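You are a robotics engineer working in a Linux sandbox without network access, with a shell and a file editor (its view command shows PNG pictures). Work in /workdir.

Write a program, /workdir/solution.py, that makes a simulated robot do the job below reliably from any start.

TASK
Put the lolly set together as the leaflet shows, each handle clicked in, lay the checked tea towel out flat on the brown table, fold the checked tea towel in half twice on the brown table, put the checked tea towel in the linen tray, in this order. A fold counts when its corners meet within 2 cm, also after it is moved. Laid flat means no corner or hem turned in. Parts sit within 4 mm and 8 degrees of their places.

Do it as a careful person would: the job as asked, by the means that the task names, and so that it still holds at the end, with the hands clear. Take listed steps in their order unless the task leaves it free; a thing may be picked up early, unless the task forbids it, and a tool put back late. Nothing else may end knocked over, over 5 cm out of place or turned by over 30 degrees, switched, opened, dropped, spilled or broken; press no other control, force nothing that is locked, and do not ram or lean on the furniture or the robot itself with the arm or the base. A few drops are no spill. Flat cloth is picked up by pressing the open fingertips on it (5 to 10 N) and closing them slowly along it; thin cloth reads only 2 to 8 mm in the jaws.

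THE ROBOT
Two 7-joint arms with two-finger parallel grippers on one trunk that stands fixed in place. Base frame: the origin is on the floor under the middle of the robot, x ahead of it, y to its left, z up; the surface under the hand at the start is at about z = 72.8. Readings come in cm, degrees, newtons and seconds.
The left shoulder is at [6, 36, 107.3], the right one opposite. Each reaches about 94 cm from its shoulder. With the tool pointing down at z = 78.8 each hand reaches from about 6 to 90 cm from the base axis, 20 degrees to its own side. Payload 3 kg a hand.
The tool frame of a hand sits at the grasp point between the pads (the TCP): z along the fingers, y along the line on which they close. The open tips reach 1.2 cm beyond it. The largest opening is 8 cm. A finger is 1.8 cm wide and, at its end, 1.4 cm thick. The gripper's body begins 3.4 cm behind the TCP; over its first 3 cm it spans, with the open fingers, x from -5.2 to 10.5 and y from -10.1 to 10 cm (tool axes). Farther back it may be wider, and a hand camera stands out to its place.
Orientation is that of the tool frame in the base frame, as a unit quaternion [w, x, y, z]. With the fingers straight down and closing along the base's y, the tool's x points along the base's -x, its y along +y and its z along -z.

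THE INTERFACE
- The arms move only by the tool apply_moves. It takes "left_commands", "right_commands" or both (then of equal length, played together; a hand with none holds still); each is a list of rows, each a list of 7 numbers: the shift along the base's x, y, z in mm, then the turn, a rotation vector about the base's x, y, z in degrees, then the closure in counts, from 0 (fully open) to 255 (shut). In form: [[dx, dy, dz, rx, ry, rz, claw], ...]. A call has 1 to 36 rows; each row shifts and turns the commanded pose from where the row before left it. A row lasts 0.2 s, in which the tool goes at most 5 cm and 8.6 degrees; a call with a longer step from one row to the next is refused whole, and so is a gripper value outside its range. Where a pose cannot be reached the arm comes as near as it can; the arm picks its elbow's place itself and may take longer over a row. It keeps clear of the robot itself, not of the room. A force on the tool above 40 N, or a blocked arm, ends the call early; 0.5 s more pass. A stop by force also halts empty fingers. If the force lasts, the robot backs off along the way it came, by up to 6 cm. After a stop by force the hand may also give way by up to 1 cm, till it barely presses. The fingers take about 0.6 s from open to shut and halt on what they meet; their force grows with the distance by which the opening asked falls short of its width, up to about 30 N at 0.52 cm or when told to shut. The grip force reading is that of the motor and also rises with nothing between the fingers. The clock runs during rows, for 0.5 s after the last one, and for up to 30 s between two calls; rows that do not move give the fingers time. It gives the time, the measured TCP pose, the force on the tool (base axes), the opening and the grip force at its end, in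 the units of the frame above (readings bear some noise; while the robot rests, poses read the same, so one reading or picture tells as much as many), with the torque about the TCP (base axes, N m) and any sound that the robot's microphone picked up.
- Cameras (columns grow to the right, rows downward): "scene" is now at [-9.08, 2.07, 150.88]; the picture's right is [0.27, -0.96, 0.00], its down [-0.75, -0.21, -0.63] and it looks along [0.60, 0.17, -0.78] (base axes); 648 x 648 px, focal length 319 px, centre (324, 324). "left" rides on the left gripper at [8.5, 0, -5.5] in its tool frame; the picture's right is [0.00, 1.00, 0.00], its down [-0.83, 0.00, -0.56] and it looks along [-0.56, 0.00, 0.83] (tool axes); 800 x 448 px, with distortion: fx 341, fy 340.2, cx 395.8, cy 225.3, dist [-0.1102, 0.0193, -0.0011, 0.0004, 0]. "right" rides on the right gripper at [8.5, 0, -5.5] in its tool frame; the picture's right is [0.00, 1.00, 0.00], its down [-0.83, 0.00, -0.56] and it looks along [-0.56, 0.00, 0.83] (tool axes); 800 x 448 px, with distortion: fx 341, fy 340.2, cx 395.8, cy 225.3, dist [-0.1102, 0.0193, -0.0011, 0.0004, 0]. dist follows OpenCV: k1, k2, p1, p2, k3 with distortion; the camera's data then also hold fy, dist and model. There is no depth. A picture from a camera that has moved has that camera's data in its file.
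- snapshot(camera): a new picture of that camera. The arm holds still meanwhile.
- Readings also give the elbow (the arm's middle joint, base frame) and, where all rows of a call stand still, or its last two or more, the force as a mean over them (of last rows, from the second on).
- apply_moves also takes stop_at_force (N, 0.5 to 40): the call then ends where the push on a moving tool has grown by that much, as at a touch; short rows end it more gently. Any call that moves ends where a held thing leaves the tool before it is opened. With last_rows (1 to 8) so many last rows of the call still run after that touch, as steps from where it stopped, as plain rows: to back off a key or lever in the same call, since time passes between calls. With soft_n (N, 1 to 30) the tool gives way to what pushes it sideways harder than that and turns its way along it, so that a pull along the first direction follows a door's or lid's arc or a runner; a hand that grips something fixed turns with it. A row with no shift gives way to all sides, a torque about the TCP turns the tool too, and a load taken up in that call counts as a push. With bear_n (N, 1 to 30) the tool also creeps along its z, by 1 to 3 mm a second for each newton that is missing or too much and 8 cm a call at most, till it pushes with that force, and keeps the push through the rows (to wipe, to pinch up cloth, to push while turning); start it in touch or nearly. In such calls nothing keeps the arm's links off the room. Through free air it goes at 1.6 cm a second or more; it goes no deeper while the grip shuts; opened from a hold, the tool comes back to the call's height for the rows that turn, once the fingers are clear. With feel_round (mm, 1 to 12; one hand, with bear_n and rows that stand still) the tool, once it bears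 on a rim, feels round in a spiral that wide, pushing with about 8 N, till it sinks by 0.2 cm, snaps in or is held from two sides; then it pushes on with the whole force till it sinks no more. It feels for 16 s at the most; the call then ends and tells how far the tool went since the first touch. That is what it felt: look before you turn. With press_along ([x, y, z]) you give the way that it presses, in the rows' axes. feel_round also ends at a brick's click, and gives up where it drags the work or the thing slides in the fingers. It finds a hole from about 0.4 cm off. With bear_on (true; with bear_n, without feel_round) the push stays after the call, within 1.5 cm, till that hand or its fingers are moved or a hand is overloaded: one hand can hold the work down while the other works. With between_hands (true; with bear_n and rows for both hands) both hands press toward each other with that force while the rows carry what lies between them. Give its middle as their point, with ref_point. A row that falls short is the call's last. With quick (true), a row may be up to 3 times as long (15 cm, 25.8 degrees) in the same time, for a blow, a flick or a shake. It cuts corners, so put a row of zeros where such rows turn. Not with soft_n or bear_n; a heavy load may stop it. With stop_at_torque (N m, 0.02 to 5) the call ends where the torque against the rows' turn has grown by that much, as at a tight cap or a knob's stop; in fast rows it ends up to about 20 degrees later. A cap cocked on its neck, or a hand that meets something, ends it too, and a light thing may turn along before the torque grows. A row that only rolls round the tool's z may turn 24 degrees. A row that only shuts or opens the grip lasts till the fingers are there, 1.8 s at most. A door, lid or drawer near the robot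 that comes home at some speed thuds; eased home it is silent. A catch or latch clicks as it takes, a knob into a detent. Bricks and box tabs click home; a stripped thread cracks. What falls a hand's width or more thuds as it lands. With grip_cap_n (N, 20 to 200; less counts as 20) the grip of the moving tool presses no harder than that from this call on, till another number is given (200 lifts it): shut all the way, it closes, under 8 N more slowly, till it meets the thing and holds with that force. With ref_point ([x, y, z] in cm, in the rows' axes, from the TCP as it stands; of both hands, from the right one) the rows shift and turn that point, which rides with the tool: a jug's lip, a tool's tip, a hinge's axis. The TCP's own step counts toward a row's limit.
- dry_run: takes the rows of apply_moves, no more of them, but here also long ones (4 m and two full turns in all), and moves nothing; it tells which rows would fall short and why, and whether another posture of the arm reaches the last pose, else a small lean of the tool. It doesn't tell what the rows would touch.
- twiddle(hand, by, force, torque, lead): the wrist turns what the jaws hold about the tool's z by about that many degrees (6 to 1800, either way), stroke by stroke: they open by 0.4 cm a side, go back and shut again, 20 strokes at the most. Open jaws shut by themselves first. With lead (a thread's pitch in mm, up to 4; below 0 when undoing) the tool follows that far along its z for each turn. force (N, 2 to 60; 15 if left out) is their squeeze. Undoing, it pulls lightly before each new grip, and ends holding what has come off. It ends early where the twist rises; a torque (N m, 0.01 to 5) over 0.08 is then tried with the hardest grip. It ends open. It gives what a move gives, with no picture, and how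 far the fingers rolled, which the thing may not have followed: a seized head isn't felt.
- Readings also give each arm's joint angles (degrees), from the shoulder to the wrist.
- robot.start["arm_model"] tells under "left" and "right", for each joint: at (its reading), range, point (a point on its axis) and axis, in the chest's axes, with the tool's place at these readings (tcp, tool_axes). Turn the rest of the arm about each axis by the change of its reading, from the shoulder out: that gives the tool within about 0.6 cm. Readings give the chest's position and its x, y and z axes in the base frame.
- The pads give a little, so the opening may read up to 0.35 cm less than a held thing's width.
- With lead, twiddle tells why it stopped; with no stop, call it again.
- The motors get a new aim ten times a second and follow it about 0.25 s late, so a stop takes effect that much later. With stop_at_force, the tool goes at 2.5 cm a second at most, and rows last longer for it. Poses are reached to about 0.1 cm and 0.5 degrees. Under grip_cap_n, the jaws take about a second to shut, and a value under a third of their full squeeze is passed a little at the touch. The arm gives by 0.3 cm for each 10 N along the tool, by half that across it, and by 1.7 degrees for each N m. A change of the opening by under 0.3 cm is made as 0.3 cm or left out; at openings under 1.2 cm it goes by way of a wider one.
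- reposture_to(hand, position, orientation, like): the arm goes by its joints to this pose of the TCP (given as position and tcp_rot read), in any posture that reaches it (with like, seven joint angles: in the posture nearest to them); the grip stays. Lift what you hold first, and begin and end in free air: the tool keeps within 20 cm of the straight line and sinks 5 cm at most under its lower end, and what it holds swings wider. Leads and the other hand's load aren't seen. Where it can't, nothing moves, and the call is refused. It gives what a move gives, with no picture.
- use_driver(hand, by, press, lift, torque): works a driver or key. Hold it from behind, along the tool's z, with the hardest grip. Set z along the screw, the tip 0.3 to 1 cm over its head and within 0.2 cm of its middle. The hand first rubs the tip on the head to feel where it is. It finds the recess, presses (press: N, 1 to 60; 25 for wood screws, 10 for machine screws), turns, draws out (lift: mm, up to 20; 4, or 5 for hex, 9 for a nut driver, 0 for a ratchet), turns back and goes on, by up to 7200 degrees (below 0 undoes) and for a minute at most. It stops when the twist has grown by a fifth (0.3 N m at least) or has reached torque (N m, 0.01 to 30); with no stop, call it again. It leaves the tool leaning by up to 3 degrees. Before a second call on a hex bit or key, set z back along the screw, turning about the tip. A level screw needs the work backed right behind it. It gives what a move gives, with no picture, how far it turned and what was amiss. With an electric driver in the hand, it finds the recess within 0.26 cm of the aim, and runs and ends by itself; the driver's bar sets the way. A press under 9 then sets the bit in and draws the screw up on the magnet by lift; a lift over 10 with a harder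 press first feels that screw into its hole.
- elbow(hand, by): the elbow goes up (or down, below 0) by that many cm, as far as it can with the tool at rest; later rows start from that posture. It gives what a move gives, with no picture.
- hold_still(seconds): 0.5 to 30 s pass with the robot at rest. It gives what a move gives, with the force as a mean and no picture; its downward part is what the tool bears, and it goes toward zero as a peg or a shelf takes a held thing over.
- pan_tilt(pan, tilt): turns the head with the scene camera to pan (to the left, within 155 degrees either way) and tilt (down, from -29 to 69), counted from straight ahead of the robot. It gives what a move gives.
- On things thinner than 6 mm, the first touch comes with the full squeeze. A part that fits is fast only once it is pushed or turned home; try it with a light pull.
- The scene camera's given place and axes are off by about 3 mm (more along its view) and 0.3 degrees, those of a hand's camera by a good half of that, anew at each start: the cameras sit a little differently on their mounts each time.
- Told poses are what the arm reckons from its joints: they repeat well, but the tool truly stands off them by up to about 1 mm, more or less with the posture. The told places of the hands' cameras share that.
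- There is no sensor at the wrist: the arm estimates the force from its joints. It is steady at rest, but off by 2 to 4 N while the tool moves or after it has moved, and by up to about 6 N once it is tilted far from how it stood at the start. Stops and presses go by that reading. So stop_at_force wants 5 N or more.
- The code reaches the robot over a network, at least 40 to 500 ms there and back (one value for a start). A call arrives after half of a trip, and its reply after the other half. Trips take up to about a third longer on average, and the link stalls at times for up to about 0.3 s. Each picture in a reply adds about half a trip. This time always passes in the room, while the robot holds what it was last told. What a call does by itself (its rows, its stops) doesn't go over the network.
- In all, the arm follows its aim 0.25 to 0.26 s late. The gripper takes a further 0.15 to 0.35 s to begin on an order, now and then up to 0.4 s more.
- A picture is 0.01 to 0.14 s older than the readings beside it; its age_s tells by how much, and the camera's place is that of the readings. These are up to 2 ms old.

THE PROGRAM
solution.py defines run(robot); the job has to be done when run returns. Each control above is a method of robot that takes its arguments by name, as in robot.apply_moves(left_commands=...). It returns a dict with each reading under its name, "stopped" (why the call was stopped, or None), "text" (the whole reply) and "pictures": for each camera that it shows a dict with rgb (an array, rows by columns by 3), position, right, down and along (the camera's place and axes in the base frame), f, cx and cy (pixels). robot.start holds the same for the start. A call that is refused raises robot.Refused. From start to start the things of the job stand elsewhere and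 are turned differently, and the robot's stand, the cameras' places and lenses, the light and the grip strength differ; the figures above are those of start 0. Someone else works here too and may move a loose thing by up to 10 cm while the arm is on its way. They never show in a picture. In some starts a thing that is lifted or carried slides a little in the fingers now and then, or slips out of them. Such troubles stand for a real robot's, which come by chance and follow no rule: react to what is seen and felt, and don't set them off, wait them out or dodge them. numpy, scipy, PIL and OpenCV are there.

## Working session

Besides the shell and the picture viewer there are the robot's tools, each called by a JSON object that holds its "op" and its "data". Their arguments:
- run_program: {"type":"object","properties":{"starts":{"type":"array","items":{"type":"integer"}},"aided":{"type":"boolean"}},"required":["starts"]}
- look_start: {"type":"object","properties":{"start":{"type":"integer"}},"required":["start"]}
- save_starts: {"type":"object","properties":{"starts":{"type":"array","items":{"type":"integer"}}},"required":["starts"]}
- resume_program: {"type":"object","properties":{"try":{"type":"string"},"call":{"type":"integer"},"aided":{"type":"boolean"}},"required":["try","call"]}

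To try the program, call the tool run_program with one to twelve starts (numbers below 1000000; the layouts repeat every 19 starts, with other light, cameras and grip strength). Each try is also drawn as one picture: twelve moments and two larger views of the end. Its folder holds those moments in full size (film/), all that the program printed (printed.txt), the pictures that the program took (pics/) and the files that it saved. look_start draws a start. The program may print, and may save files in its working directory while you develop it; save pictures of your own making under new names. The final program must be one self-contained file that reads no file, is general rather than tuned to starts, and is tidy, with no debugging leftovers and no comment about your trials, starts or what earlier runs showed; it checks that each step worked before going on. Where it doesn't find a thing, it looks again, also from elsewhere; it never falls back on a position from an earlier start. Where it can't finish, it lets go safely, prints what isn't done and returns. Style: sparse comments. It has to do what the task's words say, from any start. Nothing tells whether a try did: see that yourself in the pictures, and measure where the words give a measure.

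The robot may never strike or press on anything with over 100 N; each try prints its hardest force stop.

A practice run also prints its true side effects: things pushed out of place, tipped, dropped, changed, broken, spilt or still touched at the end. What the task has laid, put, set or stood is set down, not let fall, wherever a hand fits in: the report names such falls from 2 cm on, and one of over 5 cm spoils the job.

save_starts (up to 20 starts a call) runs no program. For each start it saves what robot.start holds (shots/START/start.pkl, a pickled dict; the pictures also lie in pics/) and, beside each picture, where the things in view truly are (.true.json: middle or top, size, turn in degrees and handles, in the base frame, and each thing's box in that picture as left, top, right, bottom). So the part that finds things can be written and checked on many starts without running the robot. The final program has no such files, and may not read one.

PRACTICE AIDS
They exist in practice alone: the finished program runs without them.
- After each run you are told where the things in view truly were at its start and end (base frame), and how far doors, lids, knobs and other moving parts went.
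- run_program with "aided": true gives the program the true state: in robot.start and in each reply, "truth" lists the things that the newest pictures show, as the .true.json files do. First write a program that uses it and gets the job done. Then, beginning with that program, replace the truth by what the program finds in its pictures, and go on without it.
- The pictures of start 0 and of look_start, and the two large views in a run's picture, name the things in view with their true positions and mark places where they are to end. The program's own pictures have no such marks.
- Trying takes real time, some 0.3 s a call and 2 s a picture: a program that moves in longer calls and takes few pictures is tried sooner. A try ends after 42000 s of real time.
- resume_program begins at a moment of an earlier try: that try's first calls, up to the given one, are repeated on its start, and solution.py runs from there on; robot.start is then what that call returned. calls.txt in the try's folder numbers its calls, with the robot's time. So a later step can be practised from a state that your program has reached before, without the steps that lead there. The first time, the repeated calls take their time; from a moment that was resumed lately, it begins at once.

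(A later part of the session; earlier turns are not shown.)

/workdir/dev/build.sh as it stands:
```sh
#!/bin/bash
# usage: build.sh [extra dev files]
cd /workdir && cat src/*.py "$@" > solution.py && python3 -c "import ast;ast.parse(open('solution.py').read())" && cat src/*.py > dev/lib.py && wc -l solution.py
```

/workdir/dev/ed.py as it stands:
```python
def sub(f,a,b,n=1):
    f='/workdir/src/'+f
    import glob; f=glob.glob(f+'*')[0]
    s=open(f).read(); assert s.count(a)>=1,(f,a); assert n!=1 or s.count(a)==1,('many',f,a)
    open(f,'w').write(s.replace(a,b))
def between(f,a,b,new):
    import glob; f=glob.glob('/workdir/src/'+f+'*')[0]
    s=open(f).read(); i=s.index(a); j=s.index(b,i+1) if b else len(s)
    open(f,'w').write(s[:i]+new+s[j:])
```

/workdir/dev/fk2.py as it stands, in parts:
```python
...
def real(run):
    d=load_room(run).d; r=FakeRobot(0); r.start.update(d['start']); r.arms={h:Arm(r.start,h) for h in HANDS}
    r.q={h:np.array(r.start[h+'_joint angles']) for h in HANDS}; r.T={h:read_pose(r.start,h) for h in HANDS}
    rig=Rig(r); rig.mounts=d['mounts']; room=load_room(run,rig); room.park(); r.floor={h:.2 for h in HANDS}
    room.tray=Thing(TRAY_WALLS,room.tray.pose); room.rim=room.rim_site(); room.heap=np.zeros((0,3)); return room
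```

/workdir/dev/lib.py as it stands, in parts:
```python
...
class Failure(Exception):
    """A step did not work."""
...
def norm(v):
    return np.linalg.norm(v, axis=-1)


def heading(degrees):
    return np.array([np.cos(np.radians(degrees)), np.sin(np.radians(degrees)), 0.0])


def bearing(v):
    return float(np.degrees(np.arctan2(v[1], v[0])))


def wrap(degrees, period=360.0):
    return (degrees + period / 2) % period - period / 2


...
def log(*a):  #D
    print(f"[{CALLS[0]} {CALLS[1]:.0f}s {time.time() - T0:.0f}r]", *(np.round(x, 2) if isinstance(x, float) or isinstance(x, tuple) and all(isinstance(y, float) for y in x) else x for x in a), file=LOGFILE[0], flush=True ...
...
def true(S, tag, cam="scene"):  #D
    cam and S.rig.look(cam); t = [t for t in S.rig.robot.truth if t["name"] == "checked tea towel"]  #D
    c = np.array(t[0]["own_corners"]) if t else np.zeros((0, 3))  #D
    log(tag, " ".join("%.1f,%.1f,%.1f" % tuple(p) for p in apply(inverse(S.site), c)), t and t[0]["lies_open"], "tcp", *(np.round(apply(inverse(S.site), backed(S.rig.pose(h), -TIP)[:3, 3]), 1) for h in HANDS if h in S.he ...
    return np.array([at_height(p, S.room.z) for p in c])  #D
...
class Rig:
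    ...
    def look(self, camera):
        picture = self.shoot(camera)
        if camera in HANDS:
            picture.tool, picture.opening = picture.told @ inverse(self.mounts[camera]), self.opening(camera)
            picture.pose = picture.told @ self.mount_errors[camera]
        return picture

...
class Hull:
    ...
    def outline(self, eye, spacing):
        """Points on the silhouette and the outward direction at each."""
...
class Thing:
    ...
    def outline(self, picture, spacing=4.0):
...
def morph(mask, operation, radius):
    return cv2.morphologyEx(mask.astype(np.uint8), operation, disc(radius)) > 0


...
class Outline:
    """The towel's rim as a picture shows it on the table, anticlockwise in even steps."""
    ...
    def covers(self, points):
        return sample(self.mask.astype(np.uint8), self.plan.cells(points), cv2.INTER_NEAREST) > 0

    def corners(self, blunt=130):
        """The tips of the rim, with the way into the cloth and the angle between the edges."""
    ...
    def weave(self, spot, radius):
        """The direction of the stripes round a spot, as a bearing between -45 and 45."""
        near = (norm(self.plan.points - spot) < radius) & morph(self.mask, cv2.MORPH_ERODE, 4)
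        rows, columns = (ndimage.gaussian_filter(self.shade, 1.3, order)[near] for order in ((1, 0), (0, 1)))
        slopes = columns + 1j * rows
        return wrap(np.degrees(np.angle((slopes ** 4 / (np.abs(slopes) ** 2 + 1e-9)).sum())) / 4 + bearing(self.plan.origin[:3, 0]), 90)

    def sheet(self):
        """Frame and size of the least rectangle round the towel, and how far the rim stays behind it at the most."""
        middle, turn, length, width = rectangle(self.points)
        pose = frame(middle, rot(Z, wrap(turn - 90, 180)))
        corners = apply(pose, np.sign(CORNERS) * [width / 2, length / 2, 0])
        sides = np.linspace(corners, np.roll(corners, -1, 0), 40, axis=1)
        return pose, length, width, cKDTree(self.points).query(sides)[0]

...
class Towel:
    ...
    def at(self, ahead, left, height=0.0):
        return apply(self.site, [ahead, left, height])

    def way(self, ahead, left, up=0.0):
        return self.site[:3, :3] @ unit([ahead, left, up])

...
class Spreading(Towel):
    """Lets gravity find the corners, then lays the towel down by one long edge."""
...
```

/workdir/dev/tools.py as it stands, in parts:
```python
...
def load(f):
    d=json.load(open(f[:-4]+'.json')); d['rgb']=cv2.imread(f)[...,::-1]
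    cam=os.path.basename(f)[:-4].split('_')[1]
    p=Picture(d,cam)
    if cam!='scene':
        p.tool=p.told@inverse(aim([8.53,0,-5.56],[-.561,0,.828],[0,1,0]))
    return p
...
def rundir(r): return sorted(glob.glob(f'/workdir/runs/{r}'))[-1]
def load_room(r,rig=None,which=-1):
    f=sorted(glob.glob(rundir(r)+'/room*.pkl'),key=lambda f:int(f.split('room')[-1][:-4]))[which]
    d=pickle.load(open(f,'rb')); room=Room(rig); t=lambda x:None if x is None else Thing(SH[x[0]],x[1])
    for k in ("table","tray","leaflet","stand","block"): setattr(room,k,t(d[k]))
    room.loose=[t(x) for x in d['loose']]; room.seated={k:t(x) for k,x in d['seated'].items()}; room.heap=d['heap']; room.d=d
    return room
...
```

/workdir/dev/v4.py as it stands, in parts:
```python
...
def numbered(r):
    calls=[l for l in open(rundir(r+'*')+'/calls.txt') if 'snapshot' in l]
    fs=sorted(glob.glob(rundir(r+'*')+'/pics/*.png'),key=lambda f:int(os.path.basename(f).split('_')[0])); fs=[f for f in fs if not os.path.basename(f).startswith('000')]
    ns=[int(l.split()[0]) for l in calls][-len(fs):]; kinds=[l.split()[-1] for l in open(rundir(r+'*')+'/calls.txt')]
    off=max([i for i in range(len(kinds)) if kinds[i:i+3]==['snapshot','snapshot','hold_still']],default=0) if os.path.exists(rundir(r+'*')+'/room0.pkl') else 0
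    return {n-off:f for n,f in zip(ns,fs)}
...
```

View /workdir/dev/a.png

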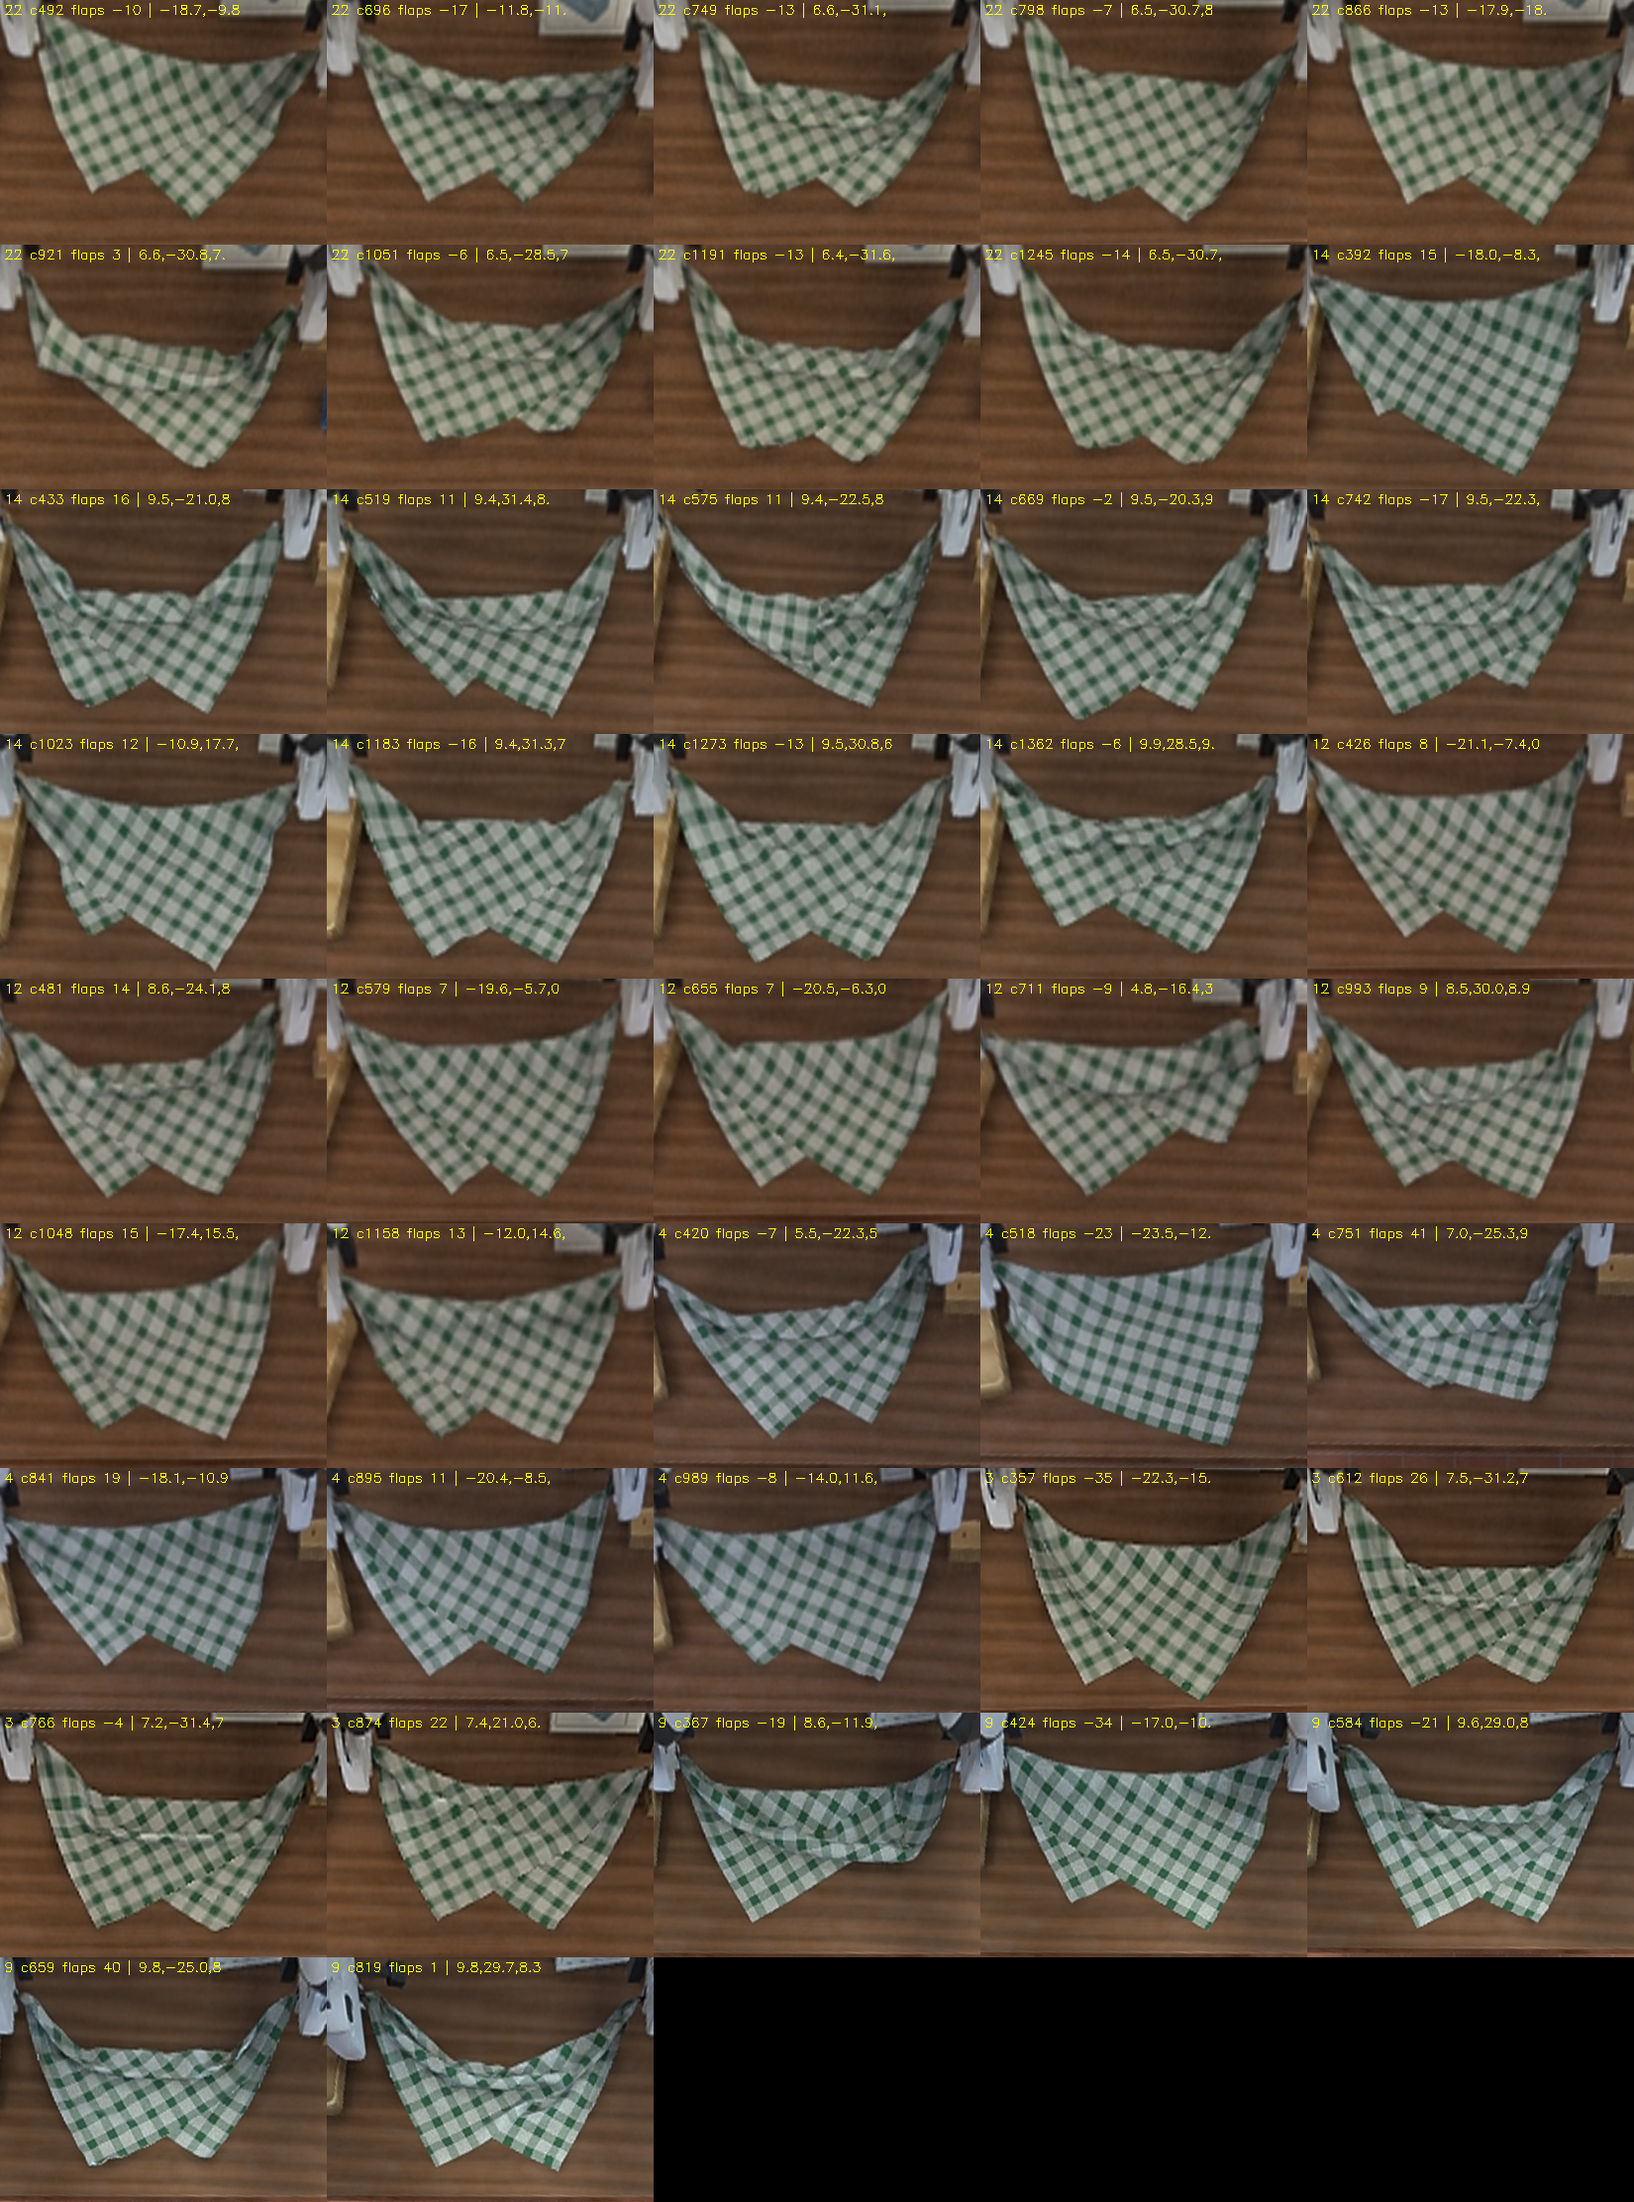

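```bash
cd /workdir/dev; cat > e.py <<'E'
from ed import *
between('30','    def weave(self','    def sheet(self','''    def weave(self, spot, radius):
        """The direction of the stripes round a spot, as a bearing between -45 and 45."""
        near = (norm(self.plan.points - spot) < radius) & morph(self.mask, cv2.MORPH_ERODE, 3)
        offsets, turns = self.plan.points[near] - spot, np.arange(0, 180, 3)
        if len(offsets) < 100:
            raise Failure("the towel does not lie where it was drawn")
        shades = (self.shade[near] - self.shade[near].mean()) * np.cos(norm(offsets) / radius * np.pi / 2)
        phases = 2j * np.pi * offsets @ np.array([heading(turn) for turn in turns]).T
        strength = np.max([np.abs(shades @ np.exp(phases / period)) for period in (3.2, 3.6, 4.0, 4.4)], axis=0)
        return np.degrees(np.angle(strength ** 4 @ np.exp(4j * np.radians(turns)))) / 4

''')
E
python3 e.py; ./build.sh; cat > w5.py <<'E'
from v4 import *
lab={22:"LLLLL?LLL",14:"RRR?LLRLLL",12:"RRRRLRRR",4:"LR?RRR",3:"RLLL",9:"?RLLL"}
for s,l in lab.items():
    r=f'086_start{s}'; room=load_room(r); num=numbered(r); site=None
    from fk2 import real
    room=real(r); room=room[0] if isinstance(room,tuple) else room
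    S=Spreading(room); out=[]
    for line,a in zip([x for x in open(rundir(r)+'/log.txt') if 'flaps' in x],l):
        n=int(line[1:].split()[0]); p=load(num[max(k for k in num if k<=n)]); room.hidden=lambda p:np.zeros(p.rgb.shape[:2],bool)
        o=Outline(room,p)
        out.append(a+str([int(wrap(o.weave(S.at(S.edge+d,S.centre/2),rad)-bearing(S.way(1,0)),90)) for d,rad in ((15,7),(18,7),(21,7),(18,10))]))
    print(s,*out)
E
python3 w5.py
```

```text
2644 solution.py
22 L[-39, -44, 39, 44] L[35, 34, 35, 37] L[34, 35, 37, 35] L[35, 35, 36, 36] L[38, 33, 34, 33] ?[-29, -32, -35, -32] L[34, 34, 33, 34] L[35, 35, 38, 36] L[38, 38, 36, 38]
14 R[-29, -29, -29, -29] R[-35, -33, -31, -32] R[-29, -29, -34, -31] ?[-8, -9, -7, -9] L[33, 33, 32, 33] L[28, 29, 31, 29] R[-32, -32, -33, -32] L[34, 32, 32, 33] L[36, 34, 34, 35] L[-28, -35, 29, -40]
12 R[-34, -35, -36, -35] R[-33, -34, -34, -33] R[-38, -39, -38, -38] R[-37, -37, -36, -37] L[33, 35, 35, 35] R[-30, -31, -30, -30] R[-30, -30, -31, -30] R[-31, -32, -32, -32]
4 L[36, 36, 38, 37] R[-24, -24, -24, -24] ?[-23, -25, -34, -26] R[-33, -33, -33, -33] R[-37, -37, -37, -37] R[-31, -31, -31, -31]
3 R[-34, -34, -35, -35] L[32, 34, 40, 35] L[30, 30, 31, 31] L[43, 37, 33, 36]
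9 ?[31, 28, 26, 27] R[-32, -32, -32, -32] L[33, 35, 36, 34] L[30, 32, 39, 34] L[36, 33, 33, 36]
```

```bash
cd /workdir/dev; cat > e.py <<'E'
from ed import *
between('32','        outline = Outline(self.room, self.rig.look("scene"))\n        slant','    def long_edge','''        return self.upper_flap(Outline(self.room, self.rig.look("scene")))

    def upper_flap(self, outline):
        """Tells the upper flap by the slant of the stripes beyond the notch between the two free corners."""
        lanes = np.array([[self.at(self.edge + ahead, self.centre / 2 + left) for ahead in range(1, 25)] for left in range(-8, 9)])
        starts = outline.covers(lanes).argmax(1)
        notch = lanes[starts.argmax(), starts.max()]
        slant = wrap(outline.weave(notch + 7 * self.way(1, 0), 7) - bearing(self.way(1, 0)), 90)
        true(self, f"flaps {slant:.0f} |", None)  #D
        return "right" if slant < 0 else "left"

''')
E
python3 e.py; ./build.sh; sed -i 's/out.append(a+str.*/import lib; lib.true=lambda S,t,c:out.append(a+t[5:-1]); S.upper_flap(o)/' w5.py; python3 w5.py; grep -h "hang \|stretch\|flaps" ../runs/086_start22/log.txt | cut -c1-150 | head -30
```

```text
2650 solution.py
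22 L 36  L 38  L 35  L 36  L 35  ? -17  L 34  L 38  L 39 
14 R -30  R -33  R -30  ? -11  L 34  L 31  R -33  L 33  L 35  L 31 
12 R -36  R -34  R -39  R -39  L -34  R -31  R -31  R -32 
4 L 38  R -25  ? -26  R -34  R -38  R -32 
3 R -35  L 35  L 30  L 33 
9 ? 31  R -33  L 34  L 33  L 32 
[324 759s 914r] hang 47.4 | -1.3,5.9,66.8 3.3,2.0,69.4 2.8,1.3,27.4 -11.0,1.2,26.7 0.09 tcp [ 0.   2.  67.4]
[341 814s 1084r] hang 51.8 | -2.4,-31.6,8.6 4.4,-20.4,20.0 -1.6,-21.5,69.7 7.9,-24.4,36.7 0.09 tcp [  0.  -21.9  66.9]
[358 867s 1217r] hang 53.5 | 0.1,0.2,66.5 -4.3,3.3,38.6 5.6,7.2,10.4 4.1,2.4,21.2 0.08 tcp [-0.   2.  67.3]
[374 916s 1345r] hang 51.9 | 2.2,-31.7,11.0 3.2,-24.3,23.8 -0.4,-19.6,66.9 8.3,-21.7,39.7 0.07 tcp [ -0. -22.  67.]
[391 968s 1471r] hang 50.0 | -0.3,0.1,67.0 -3.6,0.6,38.9 4.9,7.0,12.7 -5.9,4.8,24.9 0.08 tcp [ 0.   1.9 67.4]
[409 1021s 1644r] hang 54.0 | -7.2,-30.3,10.8 -0.6,-27.5,24.5 -0.4,-19.7,67.4 4.6,-26.9,38.9 0.07 tcp [  0.1 -21.9  66.9]
[439 1109s 1827r] hang 52.2 | 8.3,-20.3,21.5 -3.9,-32.3,12.4 -9.1,-19.4,37.4 -0.1,-22.5,67.4 0.11 tcp [  0. -22.  67.]
[457 1159s 1962r] hang 49.7 | -1.5,4.3,46.0 -2.8,4.0,70.2 0.8,5.7,25.6 -1.2,11.1,20.0 0.12 tcp [-0.   1.9 67.4]
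[475 1208s 2125r] hang 61.7 | -0.2,-15.3,28.1 0.7,-32.5,18.9 3.5,-25.4,43.2 0.2,-21.2,66.3 0.11 tcp [  0. -22.  67.]
[487 1255s 2261r] stretch 57.58 [ 0.2 -2.1 -0.4] [-0.6  0.3  0. ] False
[492 1272s 2324r] flaps -10 | -18.7,-9.8,0.4 6.6,-27.9,9.5 -15.2,10.4,0.0 6.6,22.6,6.6 0.51 tcp [ 6.6 21.6  6.9] [  6.5 -29.5   7. ]
[525 1357s 2560r] hang 49.1 | -0.3,0.1,67.1 6.5,-0.2,39.7 5.8,-0.8,11.0 -3.9,3.5,23.0 0.09 tcp [ 0.   2.  67.3]
[544 1410s 2754r] hang 61.7 | 0.2,-32.7,20.6 -4.1,-23.3,24.4 1.9,-20.2,61.9 -1.9,-19.3,56.2 0.1 tcp [  0.  -22.   66.9]
[556 1452s 2892r] stretch 54.55 [ 0.6 -5.5  0. ] [-1.4  3.9 -0.3] True
[562 1470s 2973r] hang 50.8 | 0.2,1.3,66.9 -2.1,1.3,44.1 1.1,6.0,14.3 -0.2,-2.8,27.9 0.08 tcp [ 0.1  1.9 67.3]
[581 1520s 3200r] hang 52.6 | -5.0,-28.3,13.1 -0.9,-32.3,26.1 -0.5,-19.7,67.5 2.1,-28.2,41.0 0.07 tcp [  0.2 -22.   66.9]
[598 1570s 3341r] hang 50.0 | -0.0,-0.3,66.4 1.2,0.8,41.5 -1.6,11.9,16.0 3.7,2.8,28.2 0.09 tcp [-0.   1.9 67.3]
[616 1619s 3485r] hang 52.1 | 3.0,-27.9,11.4 3.0,-22.9,25.1 -0.4,-20.1,67.4 4.2,-22.3,41.3 0.07 tcp [  0.  -22.   66.9]
[633 1669s 3619r] hang 47.4 | -0.7,0.1,67.5 -3.3,2.9,37.9 8.7,2.9,11.7 2.5,0.2,24.1 0.07 tcp [ 0.   2.  67.4]
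[662 1757s 3854r] hang 52.2 | -0.4,-27.9,23.3 -0.1,-24.5,16.7 2.4,-17.6,43.7 -0.1,-23.3,67.5 0.12 tcp [ -0. -22.  67.]
[679 1805s 4073r] hang 57.8 | -2.2,-3.9,41.2 -1.0,-0.1,67.8 -4.1,11.4,25.7 -4.5,-0.1,13.9 0.1 tcp [ 0.   2.  67.3]
[691 1850s 4229r] stretch 57.46 [ 0.1 -5.   0.1] [-0.2  4.7 -0.5] False
[696 1868s 4302r] flaps -17 | -11.8,-11.6,0.2 6.6,-30.7,8.9 -13.1,7.2,0.4 6.3,20.7,9.5 0.38 tcp [ 6.6 21.5  6.9] [  6.5 -29.5   7.1]
[730 1961s 4569r] hang 59.2 | 0.4,0.5,66.5 -1.2,-1.6,41.0 -4.5,9.9,10.9 -0.1,9.5,24.3 0.08 tcp [ 0.1  2.  67.4]
[744 2001s 4675r] stretch 57.74 [-1.3  0.   0.4] [-1.7  0.2 -0.3] False
[749 2019s 4724r] flaps -13 | 6.6,-31.1,6.9 -16.1,-13.3,2.1 6.5,23.6,7.1 -15.8,7.4,2.5 0.43 tcp [ 6.6 21.5  6.9] [  6.5 -29.4   6.9]
[781 2115s 4936r] hang 56.4 | -0.5,0.2,67.4 0.2,1.9,37.2 1.2,11.9,9.8 3.9,1.3,23.3 0.07 tcp [ 0.1  2.  67.3]
[793 2159s 5092r] stretch 57.68 [-0.4 -1.1 -0.3] [ 0.4 -0.2 -0.2] False
[798 2177s 5137r] flaps -7 | 6.5,-30.7,8.3 -19.9,-12.9,2.1 6.6,23.4,7.5 -16.4,7.2,2.1 0.53 tcp [ 6.5 21.5  6.9] [  6.5 -29.5   7. ]
[832 2276s 5346r] hang 47.8 | -5.7,0.8,41.4 -1.7,0.3,68.6 -8.2,1.8,24.9 5.8,7.5,15.9 0.13 tcp [-0.1  2.  67.4]
```

```bash
cd /workdir; cat src/18_room.py
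```

```text
class Room:
    """What stands where, and moves of the arms that keep clear of it."""

    def __init__(self, rig):
        self.rig = rig
        self.table = self.rim = self.tray = self.leaflet = self.stand = self.block = None
        self.loose, self.seated, self.carried = [], {}, {}
        self.heap, self.felt = np.zeros((0, 3)), False

    @property
    def z(self):
        return TABLE_HEIGHT if self.table is None else self.table.pose[2, 3]

    def things(self, but=None):
        fixed = [self.tray, self.leaflet, self.stand, self.block]
        return [t for t in fixed + self.loose + list(self.seated.values()) if t is not None and t is not but]

    def obstacles(self, but=None):
        return np.vstack([np.zeros((1, 3))] + [t.skin for t in self.things(but)])

    def hand_room(self, parts, points):
        return min(clearance(parts, points), *(p.lowest - self.z for p in parts))

    def arm_room(self, hand, joints, points):
        balls = self.rig.arms[hand].balls(joints)[0]
        high = points[points[:, 2] > balls[:, 2].min() - ARM_RADIUS - 4]
        return norm(balls[:, None] - high).min(initial=balls[:, 2].min() - self.z) - ARM_RADIUS

    def room_between(self, joints):
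        """Distance from each arm to the other arm and hand."""
        balls = {h: self.rig.arms[h].balls(joints[h])[0] for h in HANDS}
        room = norm(balls["left"][:, None] - balls["right"]).min() - 2 * ARM_RADIUS
        for hand in HANDS:
            body = Thing(GRIPPER, self.rig.arms[hand].tool_at(joints[hand]))
            room = min(room, body.distance(balls[OTHER[hand]]).min() - ARM_RADIUS)
        return room

    def solids(self, hand, tool):
        parts = hand_parts(tool, self.rig.asked[hand])
        if hand in self.carried:
            shape, hold = self.carried[hand]
            parts.append(Thing(shape, tool @ inverse(hold)))
        return parts

    def raised(self, pose, level):
        return shifted(pose, max(0.0, self.z + level - pose[2, 3]) * Z)

    def ways(self, hand, start, goal):
        """Ways from one pose with its joints to another, which rise over what stands between.

        The tool turns as evenly turning joints would turn it. With a part in the hand, the ways that
        keep it low and far from the table's rim come first.
        """
        arm, relief, shares = self.rig.arms[hand], self.relief(), np.linspace(0, 1, 41)
        poses = np.array(arm.path(start[1], goal[1], start[0], goal[0], shares))
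        solids = self.solids(hand, np.eye(4))
        cloud = np.unique(skin_of(solids).round(), axis=0) @ poses[:, :3, :3].transpose(0, 2, 1)
        tracks, (a, b), found = [poses[:, :3, 3]], poses[[0, -1], :3, 3], []
        if hand in self.carried:
            for bulge, (early, late) in itertools.product((0, 7, -7, 14, -14, 21, -21), ((0, 1), (0, 0.5), (0.5, 1))):
                s = ramp(shares, early, late)[:, None]
                tracks.append(a + s * (b - a) + bulge * np.sin(np.pi * s) * unit(np.cross(b - a, Z)))
        for track, spare in itertools.product(tracks, (0, 8, 18)):
            points = track[:, None] + cloud
            lift = (self.z + relief(points) - points[..., 2]).max(1) + spare + 1.5 * (hand not in self.carried) * np.sin(np.pi * shares)
            lift = ndimage.maximum_filter1d(np.maximum(lift, 0), 3)
            track = track + (lift - 50 * np.abs(shares[:, None] - shares)).max(1, keepdims=True) * Z
            load = track + poses[:, :3, :3] @ solids[-1].middle
            risk = load[:, 2] + (0.7 * np.maximum(18 - self.rim_distance(load), 0) if hand in self.carried else 0)
            found.append((risk.max() + risk.mean() + 0.04 * norm(np.diff(load, axis=0)).sum() + 0.1 * spare, track))
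        steps = np.clip(np.arange(-4, len(shares) + 4), 0, len(shares) - 1)
        for _, track in sorted(found, key=lambda way: way[0]):
            way = poses[steps]
            way[:, :3, 3] = np.vstack([np.linspace(a, track[0], 5)[:-1], track, np.linspace(track[-1], b, 5)[1:]])
            joints, slack = arm.solve(way, start[1] + shares[steps, None] * (goal[1] - start[1]), 12)
            if slack.min() >= 0:
                yield way, joints

    def mutual_room(self, now, ways):
        room = 3.0
        for k in range(1, len(next(iter(ways.values()))[0]), 2):
            tools, joints = ({h: ways[h][part][k] if h in ways else now[h][part] for h in HANDS} for part in (0, 1))
            room = min(room, self.room_between(joints))
            if gap(*tools.values())[0] < 40:
                room = clearance(self.solids("left", tools["left"]), skin_of(self.solids("right", tools["right"])), room)
        return room

    def route(self, now, goals):
        """The first ways to the goals on which the arms have room, and that room."""
        points, chosen, least = self.obstacles(), {}, np.inf
        for hand in sorted(goals, key=lambda h: h not in self.carried):
            best = -np.inf, None
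            for way in itertools.islice(self.ways(hand, now[hand], goals[hand]), 30):
                rooms = np.array([self.arm_room(hand, joints, points) for joints in way[1]])
                room = min(rooms[:7].min() + max(1.0, 1.5 - rooms[0]), rooms[7:-6].min(), rooms[-6:].min() + 1.0)
                if room > best[0] and len(chosen) + 1 == len(goals):
                    room = min(room, self.mutual_room(now, {**chosen, hand: way}))
                if room > best[0] + 0.2:
                    best = room, way
                if room > 1.2:
                    break
            if best[1] is None:
                return best
            least, chosen[hand] = min(least, best[0]), best[1]
        return least, chosen

    def travel(self, goals, seeds=None):
        """Takes the hands to their goals, one after the other if need be."""
        rig, best, stops = self.rig, (-np.inf, []), {}
        for hand, goal in goals.items():
            (joints,), (slack,) = rig.arms[hand].solve(goal, (seeds or {}).get(hand))
            if slack < 0:
                raise Failure(f"a goal is out of the {hand} arm's reach")
            if not rig.is_at(hand, goal, 0.2):
                stops[hand] = goal, joints
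        homes = {h: (self.home(h), rig.arms[h].solve(self.home(h))[0][0]) for h in stops if h not in self.carried}
        orders = [[stops] if stops else []]
        if len(stops) == 2:
            orders += [[{a: stops[a]}, {b: stops[b]}] for a, b in OTHER.items()]
            orders += [[{b: homes[b]}, {a: stops[a]}, {b: stops[b]}] for a, b in OTHER.items() if b in homes]
        elif homes:
            orders.append([homes, stops])
        for posture, order in itertools.product((rig.joints, lambda h: rig.arms[h].solve(rig.pose(h))[0][0]), orders):
            now, legs, room = {h: (rig.pose(h), posture(h)) for h in HANDS}, [], np.inf
            for leg in order:
                free, ways = self.route(now, leg)
                now, legs, room = {**now, **leg}, legs + [ways], min(room, free)
            if room > best[0] + 0.3:
                best = room, legs
            if room > 1.0:
                break
        log("travel", list(goals), round(best[0], 1), [list(w) for w in best[1]]) if best[0] < 1.2 or len(best[1]) > 1 else 0  #D
        if best[0] < 0.3:
            raise Failure("there is no clear way for the arms")
        for ways in best[1]:
            [log("    high", h, *(round(f([self.solids(h, t)[-1].middle[2] - self.z for t in ways[h][0]]), 1) for f in (np.mean, np.max))) for h in ways if h in self.carried]  #D
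            self.check(rig.swing(ways, 2.5 if set(ways) & set(self.carried) else 4.6), {h: way[0][-1] for h, way in ways.items()})

    def go(self, goals, **options):
        if not all(self.rig.is_at(h, goal, 0.05) for h, goal in goals.items()):
            stopped = self.rig.move_both(goals, **options)
            if not stopped and not all(self.rig.is_at(h, goal, 0.3) for h, goal in goals.items()):
                stopped = self.rig.move_both(goals)
            self.check(stopped, goals)

    def check(self, stopped, goals):
        if stopped:
            raise Failure(f"a move was stopped: {stopped}")
        if not all(self.rig.is_at(h, goal, 0.6) for h, goal in goals.items()):
            log(self.rig.state["text"])  #D
            raise Failure("a hand did not get to its goal")

    def home(self, hand):
        return down([42, 50 * SIDE[hand], self.z + 48], 0, 20)

    def park(self, hands=HANDS):
        rig = self.rig
        for _ in range(4):
            with contextlib.suppress(Failure):
                return self.travel({h: self.home(h) for h in hands})
            log("PARK escape")  #D
            rig.move_both({h: [shifted(rig.pose(h), 4 * Z + out * unit(self.home(h)[:3, 3] - rig.place(h))) for out in (0, 7)]
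                           for h in hands}, speed=1.5)
        raise Failure("the arms do not get clear")

    def vantage(self, hand, target, distance, yaw, lean=-12):
        """The reachable pose nearest to the wished one from which a hand's camera looks at the target."""
        poses, costs = [], []
        for turn, tilt, scale in itertools.product((0, 20, -20, 45, -45), (0, 12, -12, 24, -24, 40), (1, 0.8, 1.2)):
            tool = down((0, 0, 0), yaw + turn, lean + tilt)
            camera = tool @ self.rig.mounts[hand]
            poses.append(shifted(tool, target - scale * distance * camera[:3, 2] - camera[:3, 3]))
            costs.append(abs(turn) + abs(tilt) + 60 * abs(scale - 1))
        joints, slack = self.rig.arms[hand].solve(poses)
        points = self.obstacles()
        for k in np.argsort(costs + 2 * np.maximum(22 - slack, 0)):
            if slack[k] > 3 and min(self.hand_room(hand_parts(poses[k], OPEN), points),
                                    self.arm_room(hand, joints[k], points),
                                    self.room_between({hand: joints[k], OTHER[hand]: self.rig.joints(OTHER[hand])})) > 2.5:
                return poses[k]
        return None

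    def look_at(self, hand, target, distance, yaws, lean=-12):
        pictures = []
        for yaw in yaws:
            pose = self.vantage(hand, target, distance, yaw, lean)
            if pose is not None:
                self.travel({hand: pose})
                pictures.append(self.rig.look(hand))
        return pictures

    def hidden(self, picture):
        """Pixels in which the robot or a thing hides the table."""
        rig, things = self.rig, hiders(picture, self.things(self.tray))
        arms = np.zeros((picture.height, picture.width), np.uint8)
        for hand in set(HANDS) - {picture.camera}:
            things += hand_parts(rig.pose(hand), rig.opening(hand))
            for ball in rig.arms[hand].balls(rig.joints(hand))[0]:
                Thing(BALL, frame(ball)).draw(picture, arms)
        return shadow(picture, things, 3) | (arms > 0)

    def towel_site(self, but=()):
        """The best place for the open towel, its long side across."""
        sites = np.array([frame((x, y, 0), rot(Z, turn)) for turn, x, y in
                          itertools.product(range(-9, 10, 3), np.arange(19, 27, 0.5), range(-8, 22))])
        corners = np.array([apply(site, CORNERS) for site in sites])
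        points = apply(inverse(self.table.pose), np.vstack([t.skin for t in self.things() if t not in but]))
        points = points[points[:, 2] < 2]
        free = np.array([(np.abs(apply(inverse(site), points)) - CORNERS[0])[:, :2].max(1).min() for site in sites])
        reach = np.max([self.rig.arms[h].span(apply(self.table.pose, corners[:, k])) for k, h in enumerate(HANDS)], 0)
        lacks = np.maximum([5 - free, 4.5 - corners[..., 0].min(1), (reach - 82) / 2], 0)
        k = np.argmin((lacks ** 2).sum(0) + 0.1 * reach)
        return self.table.pose @ sites[k]

    def rim_site(self, but=()):
        """The place on the table's rim, in front of the robot, behind which there is room for the towel folded once."""
        front = apply(inverse(self.table.pose), 15 * X)[1]
        sites = [self.table.pose @ frame((-1.2, front + left, 0)) for left in range(16)]
        points = skin_of(t for t in self.things() if t not in but)
        lacks = [max(4.5 - Thing(LANE, site).distance(points).min(), 0) for site in sites]
        return sites[np.argmin(np.square(lacks) + np.arange(16))]

    def calibrate_cameras(self):
        pictures = {h: [] for h in HANDS}
        for width in (5.0, 1.5):
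            self.rig.grip(HANDS, width)
            for hand in HANDS:
                pictures[hand].append(self.rig.look(hand))
        for hand in HANDS:
            error, share = calibrate_mount(pictures[hand])
            log("mount", error[:3, 3], share)  #D
            if share > 0.4:
                self.rig.mount_errors[hand] = error

    def find_furniture(self):
        for pan, tilt in ((0, 45), (15, 40), (-15, 50)):
            self.rig.turn_head(pan, tilt)
            picture = self.rig.look("scene")
            self.table = self.table or find_table(picture, self.z)
            if self.table:
                self.tray = self.tray or find_tray(picture, self.table)
                self.leaflet = self.leaflet or find_leaflet(picture, self.table)
                self.heap = find_heap(picture, self.table)
            if self.tray and self.leaflet:
                return
        if self.table is None:
            raise Failure("the table was not found")

    def feel_table(self, pictures):
        """Finds the table's height by a touch where the pictures show it bare."""
        plan, rig = Plan(self.table.pose, (0, 48), (-63, 10), 0.5), self.rig
        bare = np.max([plan.lay(p, colour_map(p, "brown")) for p in pictures], 0) > 0.5
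        bare &= np.max([plan.lay(p, colour_map(p, c)) for p in pictures for c in ("orange", "green", "blue")], 0) < 0.5
        taken = plan.points[morph(~bare, cv2.MORPH_OPEN, 1)]
        spots, rim, free = self.free_spots((40, 68), (-60, 10))
        free = np.min([free, cKDTree(taken).query(spots)[0], 2 * rim], 0)
        tools = [down(spots[k] + TIP * Z, yaw) for k in np.argsort(-free)[:12] for yaw in (0, 30, -30, 60, -60, 90)]
        points, rig.asked["right"] = np.vstack([self.obstacles(), taken + 6 * Z]), 1.5
        touch = max((tool for tool, slack in zip(tools, rig.arms["right"].solve([shifted(t, 16 * Z) for t in tools])[1])
                     if slack > 8), key=lambda tool: clearance(hand_parts(tool, 1.5), points), default=tools[0])
        self.travel({"right": shifted(touch, 16 * Z)})
        rig.move("right", shifted(touch, 2.5 * Z), speed=0.5, stop_at_force=8)
        if not rig.probe("right", shifted(touch, -2.5 * Z), 0.2, 6) or not rig.is_at("right", touch, 2.4):
            raise Failure("the table is not where it was seen")
        rise, self.felt = (rig.place("right")[2] - touch[2, 3]) * Z, True
        for thing in [self.table] + self.things():
            thing.pose = shifted(thing.pose, rise)
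        self.go({"right": shifted(touch, 16 * Z)})

    def rim_distance(self, points):
        local = apply(inverse(self.table.pose), points)
        return np.min([local[:, 0], 70 - local[:, 0], 64 - np.abs(local[:, 1])], 0)

    def free_spots(self, xs, ys):
        """Places on the table and the distance of each from its rim and from the nearest thing."""
        spots = Plan(frame(self.z * Z), xs, ys, 2.0).points.reshape(-1, 3)
        taken = cKDTree(np.vstack([self.obstacles(), self.heap])[:, :2])
        return spots, self.rim_distance(spots), taken.query(spots[:, :2])[0]

    def relief(self):
        """A function that tells how high over the table a hand has to keep at given points."""
        plan = Plan(frame(), (0, 140), (-130, 130), 1.0)
        heights = np.full(plan.points.shape[:2], 2.0, np.float32)
        points = np.vstack([self.obstacles() + 2 * Z, self.heap + 1.5 * Z])
        columns, rows = np.clip(plan.cells(points).round().astype(int), 0, (139, 259)).T
        np.maximum.at(heights, (rows, columns), points[:, 2] - self.z)
        heights = cv2.dilate(heights, disc(2))
        return lambda places: sample(heights, plan.cells(places), cv2.INTER_NEAREST)
```

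```bash
cd /workdir/dev; cat m23.py par.sh fk2.py; grep -n "CORNERS\b" ../src/1*.py | head -5; grep -n "def hand_parts" -A22 ../src/*.py | cut -d- -f3- | head -50; grep -n "def tightness" -A4 ../src/*.py
```

```text
from fk2 import *
for st in map(int,sys.argv[1:]):
    room=ready(st); S=Spreading(room); out=[]
    for hand,c in zip(HANDS+HANDS[::-1],CORNERS):
        inward=S.way(*-np.sign(c[:2])); tip=apply(S.site,c); o=[]
        for turn in (0,45,90,135):
            s=S.stances(hand,tip+3*inward,rot(Z,turn)@inward,6.0); o.append('%.1f'%s[0].cost if s else ' - ')
        out.append(' '.join(o))
    print(st,S.site[:2,3].round(),S.edge.round(),[round(room.rig.arms[h].span(apply(S.site,CORNERS[k]))) for k,h in enumerate(HANDS)],'leaf %.0f'%Thing(SHEET,S.site).distance(room.leaflet.skin).min(),' | '.join(out))
#!/bin/bash
export OMP_NUM_THREADS=1; cd /workdir/dev
timeout 550 python3 $1 0 1 2 3 4 5 6 7 8 9 > /tmp/o1 2>&1 &
timeout 550 python3 $1 10 11 12 13 14 15 16 17 18 > /tmp/o2 2>&1; wait; cat /tmp/o1 /tmp/o2 | cut -c1-260
from fake import *
lib.LOGFILE[0]=open('/dev/null','w')
lib.tell=lib.true=lib.errs=lambda *a:None; lib.PAR={}
class O:
    def __init__(s,*a): pass
    def corner_like(s,tip,inward,w): return Corner(tip,inward,90)
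    def span(s,c,d): return c.tip+d*c.inward,5
    def square(s,t,i): return t
    def reach(s,t,i): return 0
lib.Outline=O
def pr(s,h,g,*a): s.move(h,g); return False
Rig.probe=pr
lib.locate_tray=lambda room:room.park()
def take(s,hand,part,grasp,joints):
    s.room.travel({hand:backed(s.pick_pose(part,grasp),10)},{hand:joints}); s.rig.move(hand,s.pick_pose(part,grasp)); s.room.carried[hand]=part.shape,inverse(part.pose)@s.rig.pose(hand)
Assembly.take=take
def ready(st,shift=(0,0,0)):
    room=fake_room(st); room.loose=[]; rig=room.rig; rig.robot.floor={h:.2 for h in HANDS}
    for t in [room.table]+room.things(): t.pose=shifted(t.pose,np.array(shift,float))
    A=Assembly(room); room.seated={k:Thing(s,A.seat(k)) for k,(s,_) in enumerate(SEATS)}
    for _ in range(3):
        if not A.make_room(): break
        room.park()
    room.tray=Thing(TRAY_WALLS,room.tray.pose); room.rim=room.rim_site(); room.heap=np.zeros((0,3))
    return room
def real(run):
    d=load_room(run).d; r=FakeRobot(0); r.start.update(d['start']); r.arms={h:Arm(r.start,h) for h in HANDS}
    r.q={h:np.array(r.start[h+'_joint angles']) for h in HANDS}; r.T={h:read_pose(r.start,h) for h in HANDS}
    rig=Rig(r); rig.mounts=d['mounts']; room=load_room(run,rig); room.park(); r.floor={h:.2 for h in HANDS}
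    room.tray=Thing(TRAY_WALLS,room.tray.pose); room.rim=room.rim_site(); room.heap=np.zeros((0,3)); return room
../src/12_models.py:28:CORNERS = np.array([(1, 1, 0), (1, -1, 0), (-1, -1, 0), (-1, 1, 0)]) * [SHORT / 2, LONG / 2, 0]
../src/12_models.py:33:HALF = np.sign(CORNERS) * [LONG / 4, SHORT / 2, 0] + (2.5 - LONG / 4) * X
../src/18_room.py:206:        corners = np.array([apply(site, CORNERS) for site in sites])
../src/18_room.py:209:        free = np.array([(np.abs(apply(inverse(site), points)) - CORNERS[0])[:, :2].max(1).min() for site in sites])
../src/12_models.py:63:def hand_parts(tool, opening):
    return fingers(tool, opening) + [Thing(GRIPPER, tool)]


def clearance(parts, points, enough=3.0):
    """Distance between solids and a cloud of points, up to `enough`."""
    for part in parts:
        local = apply(inverse(part.pose), points)
        for hull in part.shape.hulls:
            reach = max(enough, 0.0)
            near = ((local > hull.corners.min(0) - reach) & (local < hull.corners.max(0) + reach)).all(1)
            if near.any():
                enough = min(enough, float(hull.distance(local[near]).min()))
    return enough


def skin_of(things):
    return np.vstack([t.skin for t in things])


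../src/22_lolly.py:435:def tightness(room, enough):
../src/22_lolly.py-436-    return np.inf if room < 0.12 else 2 * max(1 - room / enough, 0) ** 2
../src/22_lolly.py-437-
../src/22_lolly.py-438-
```

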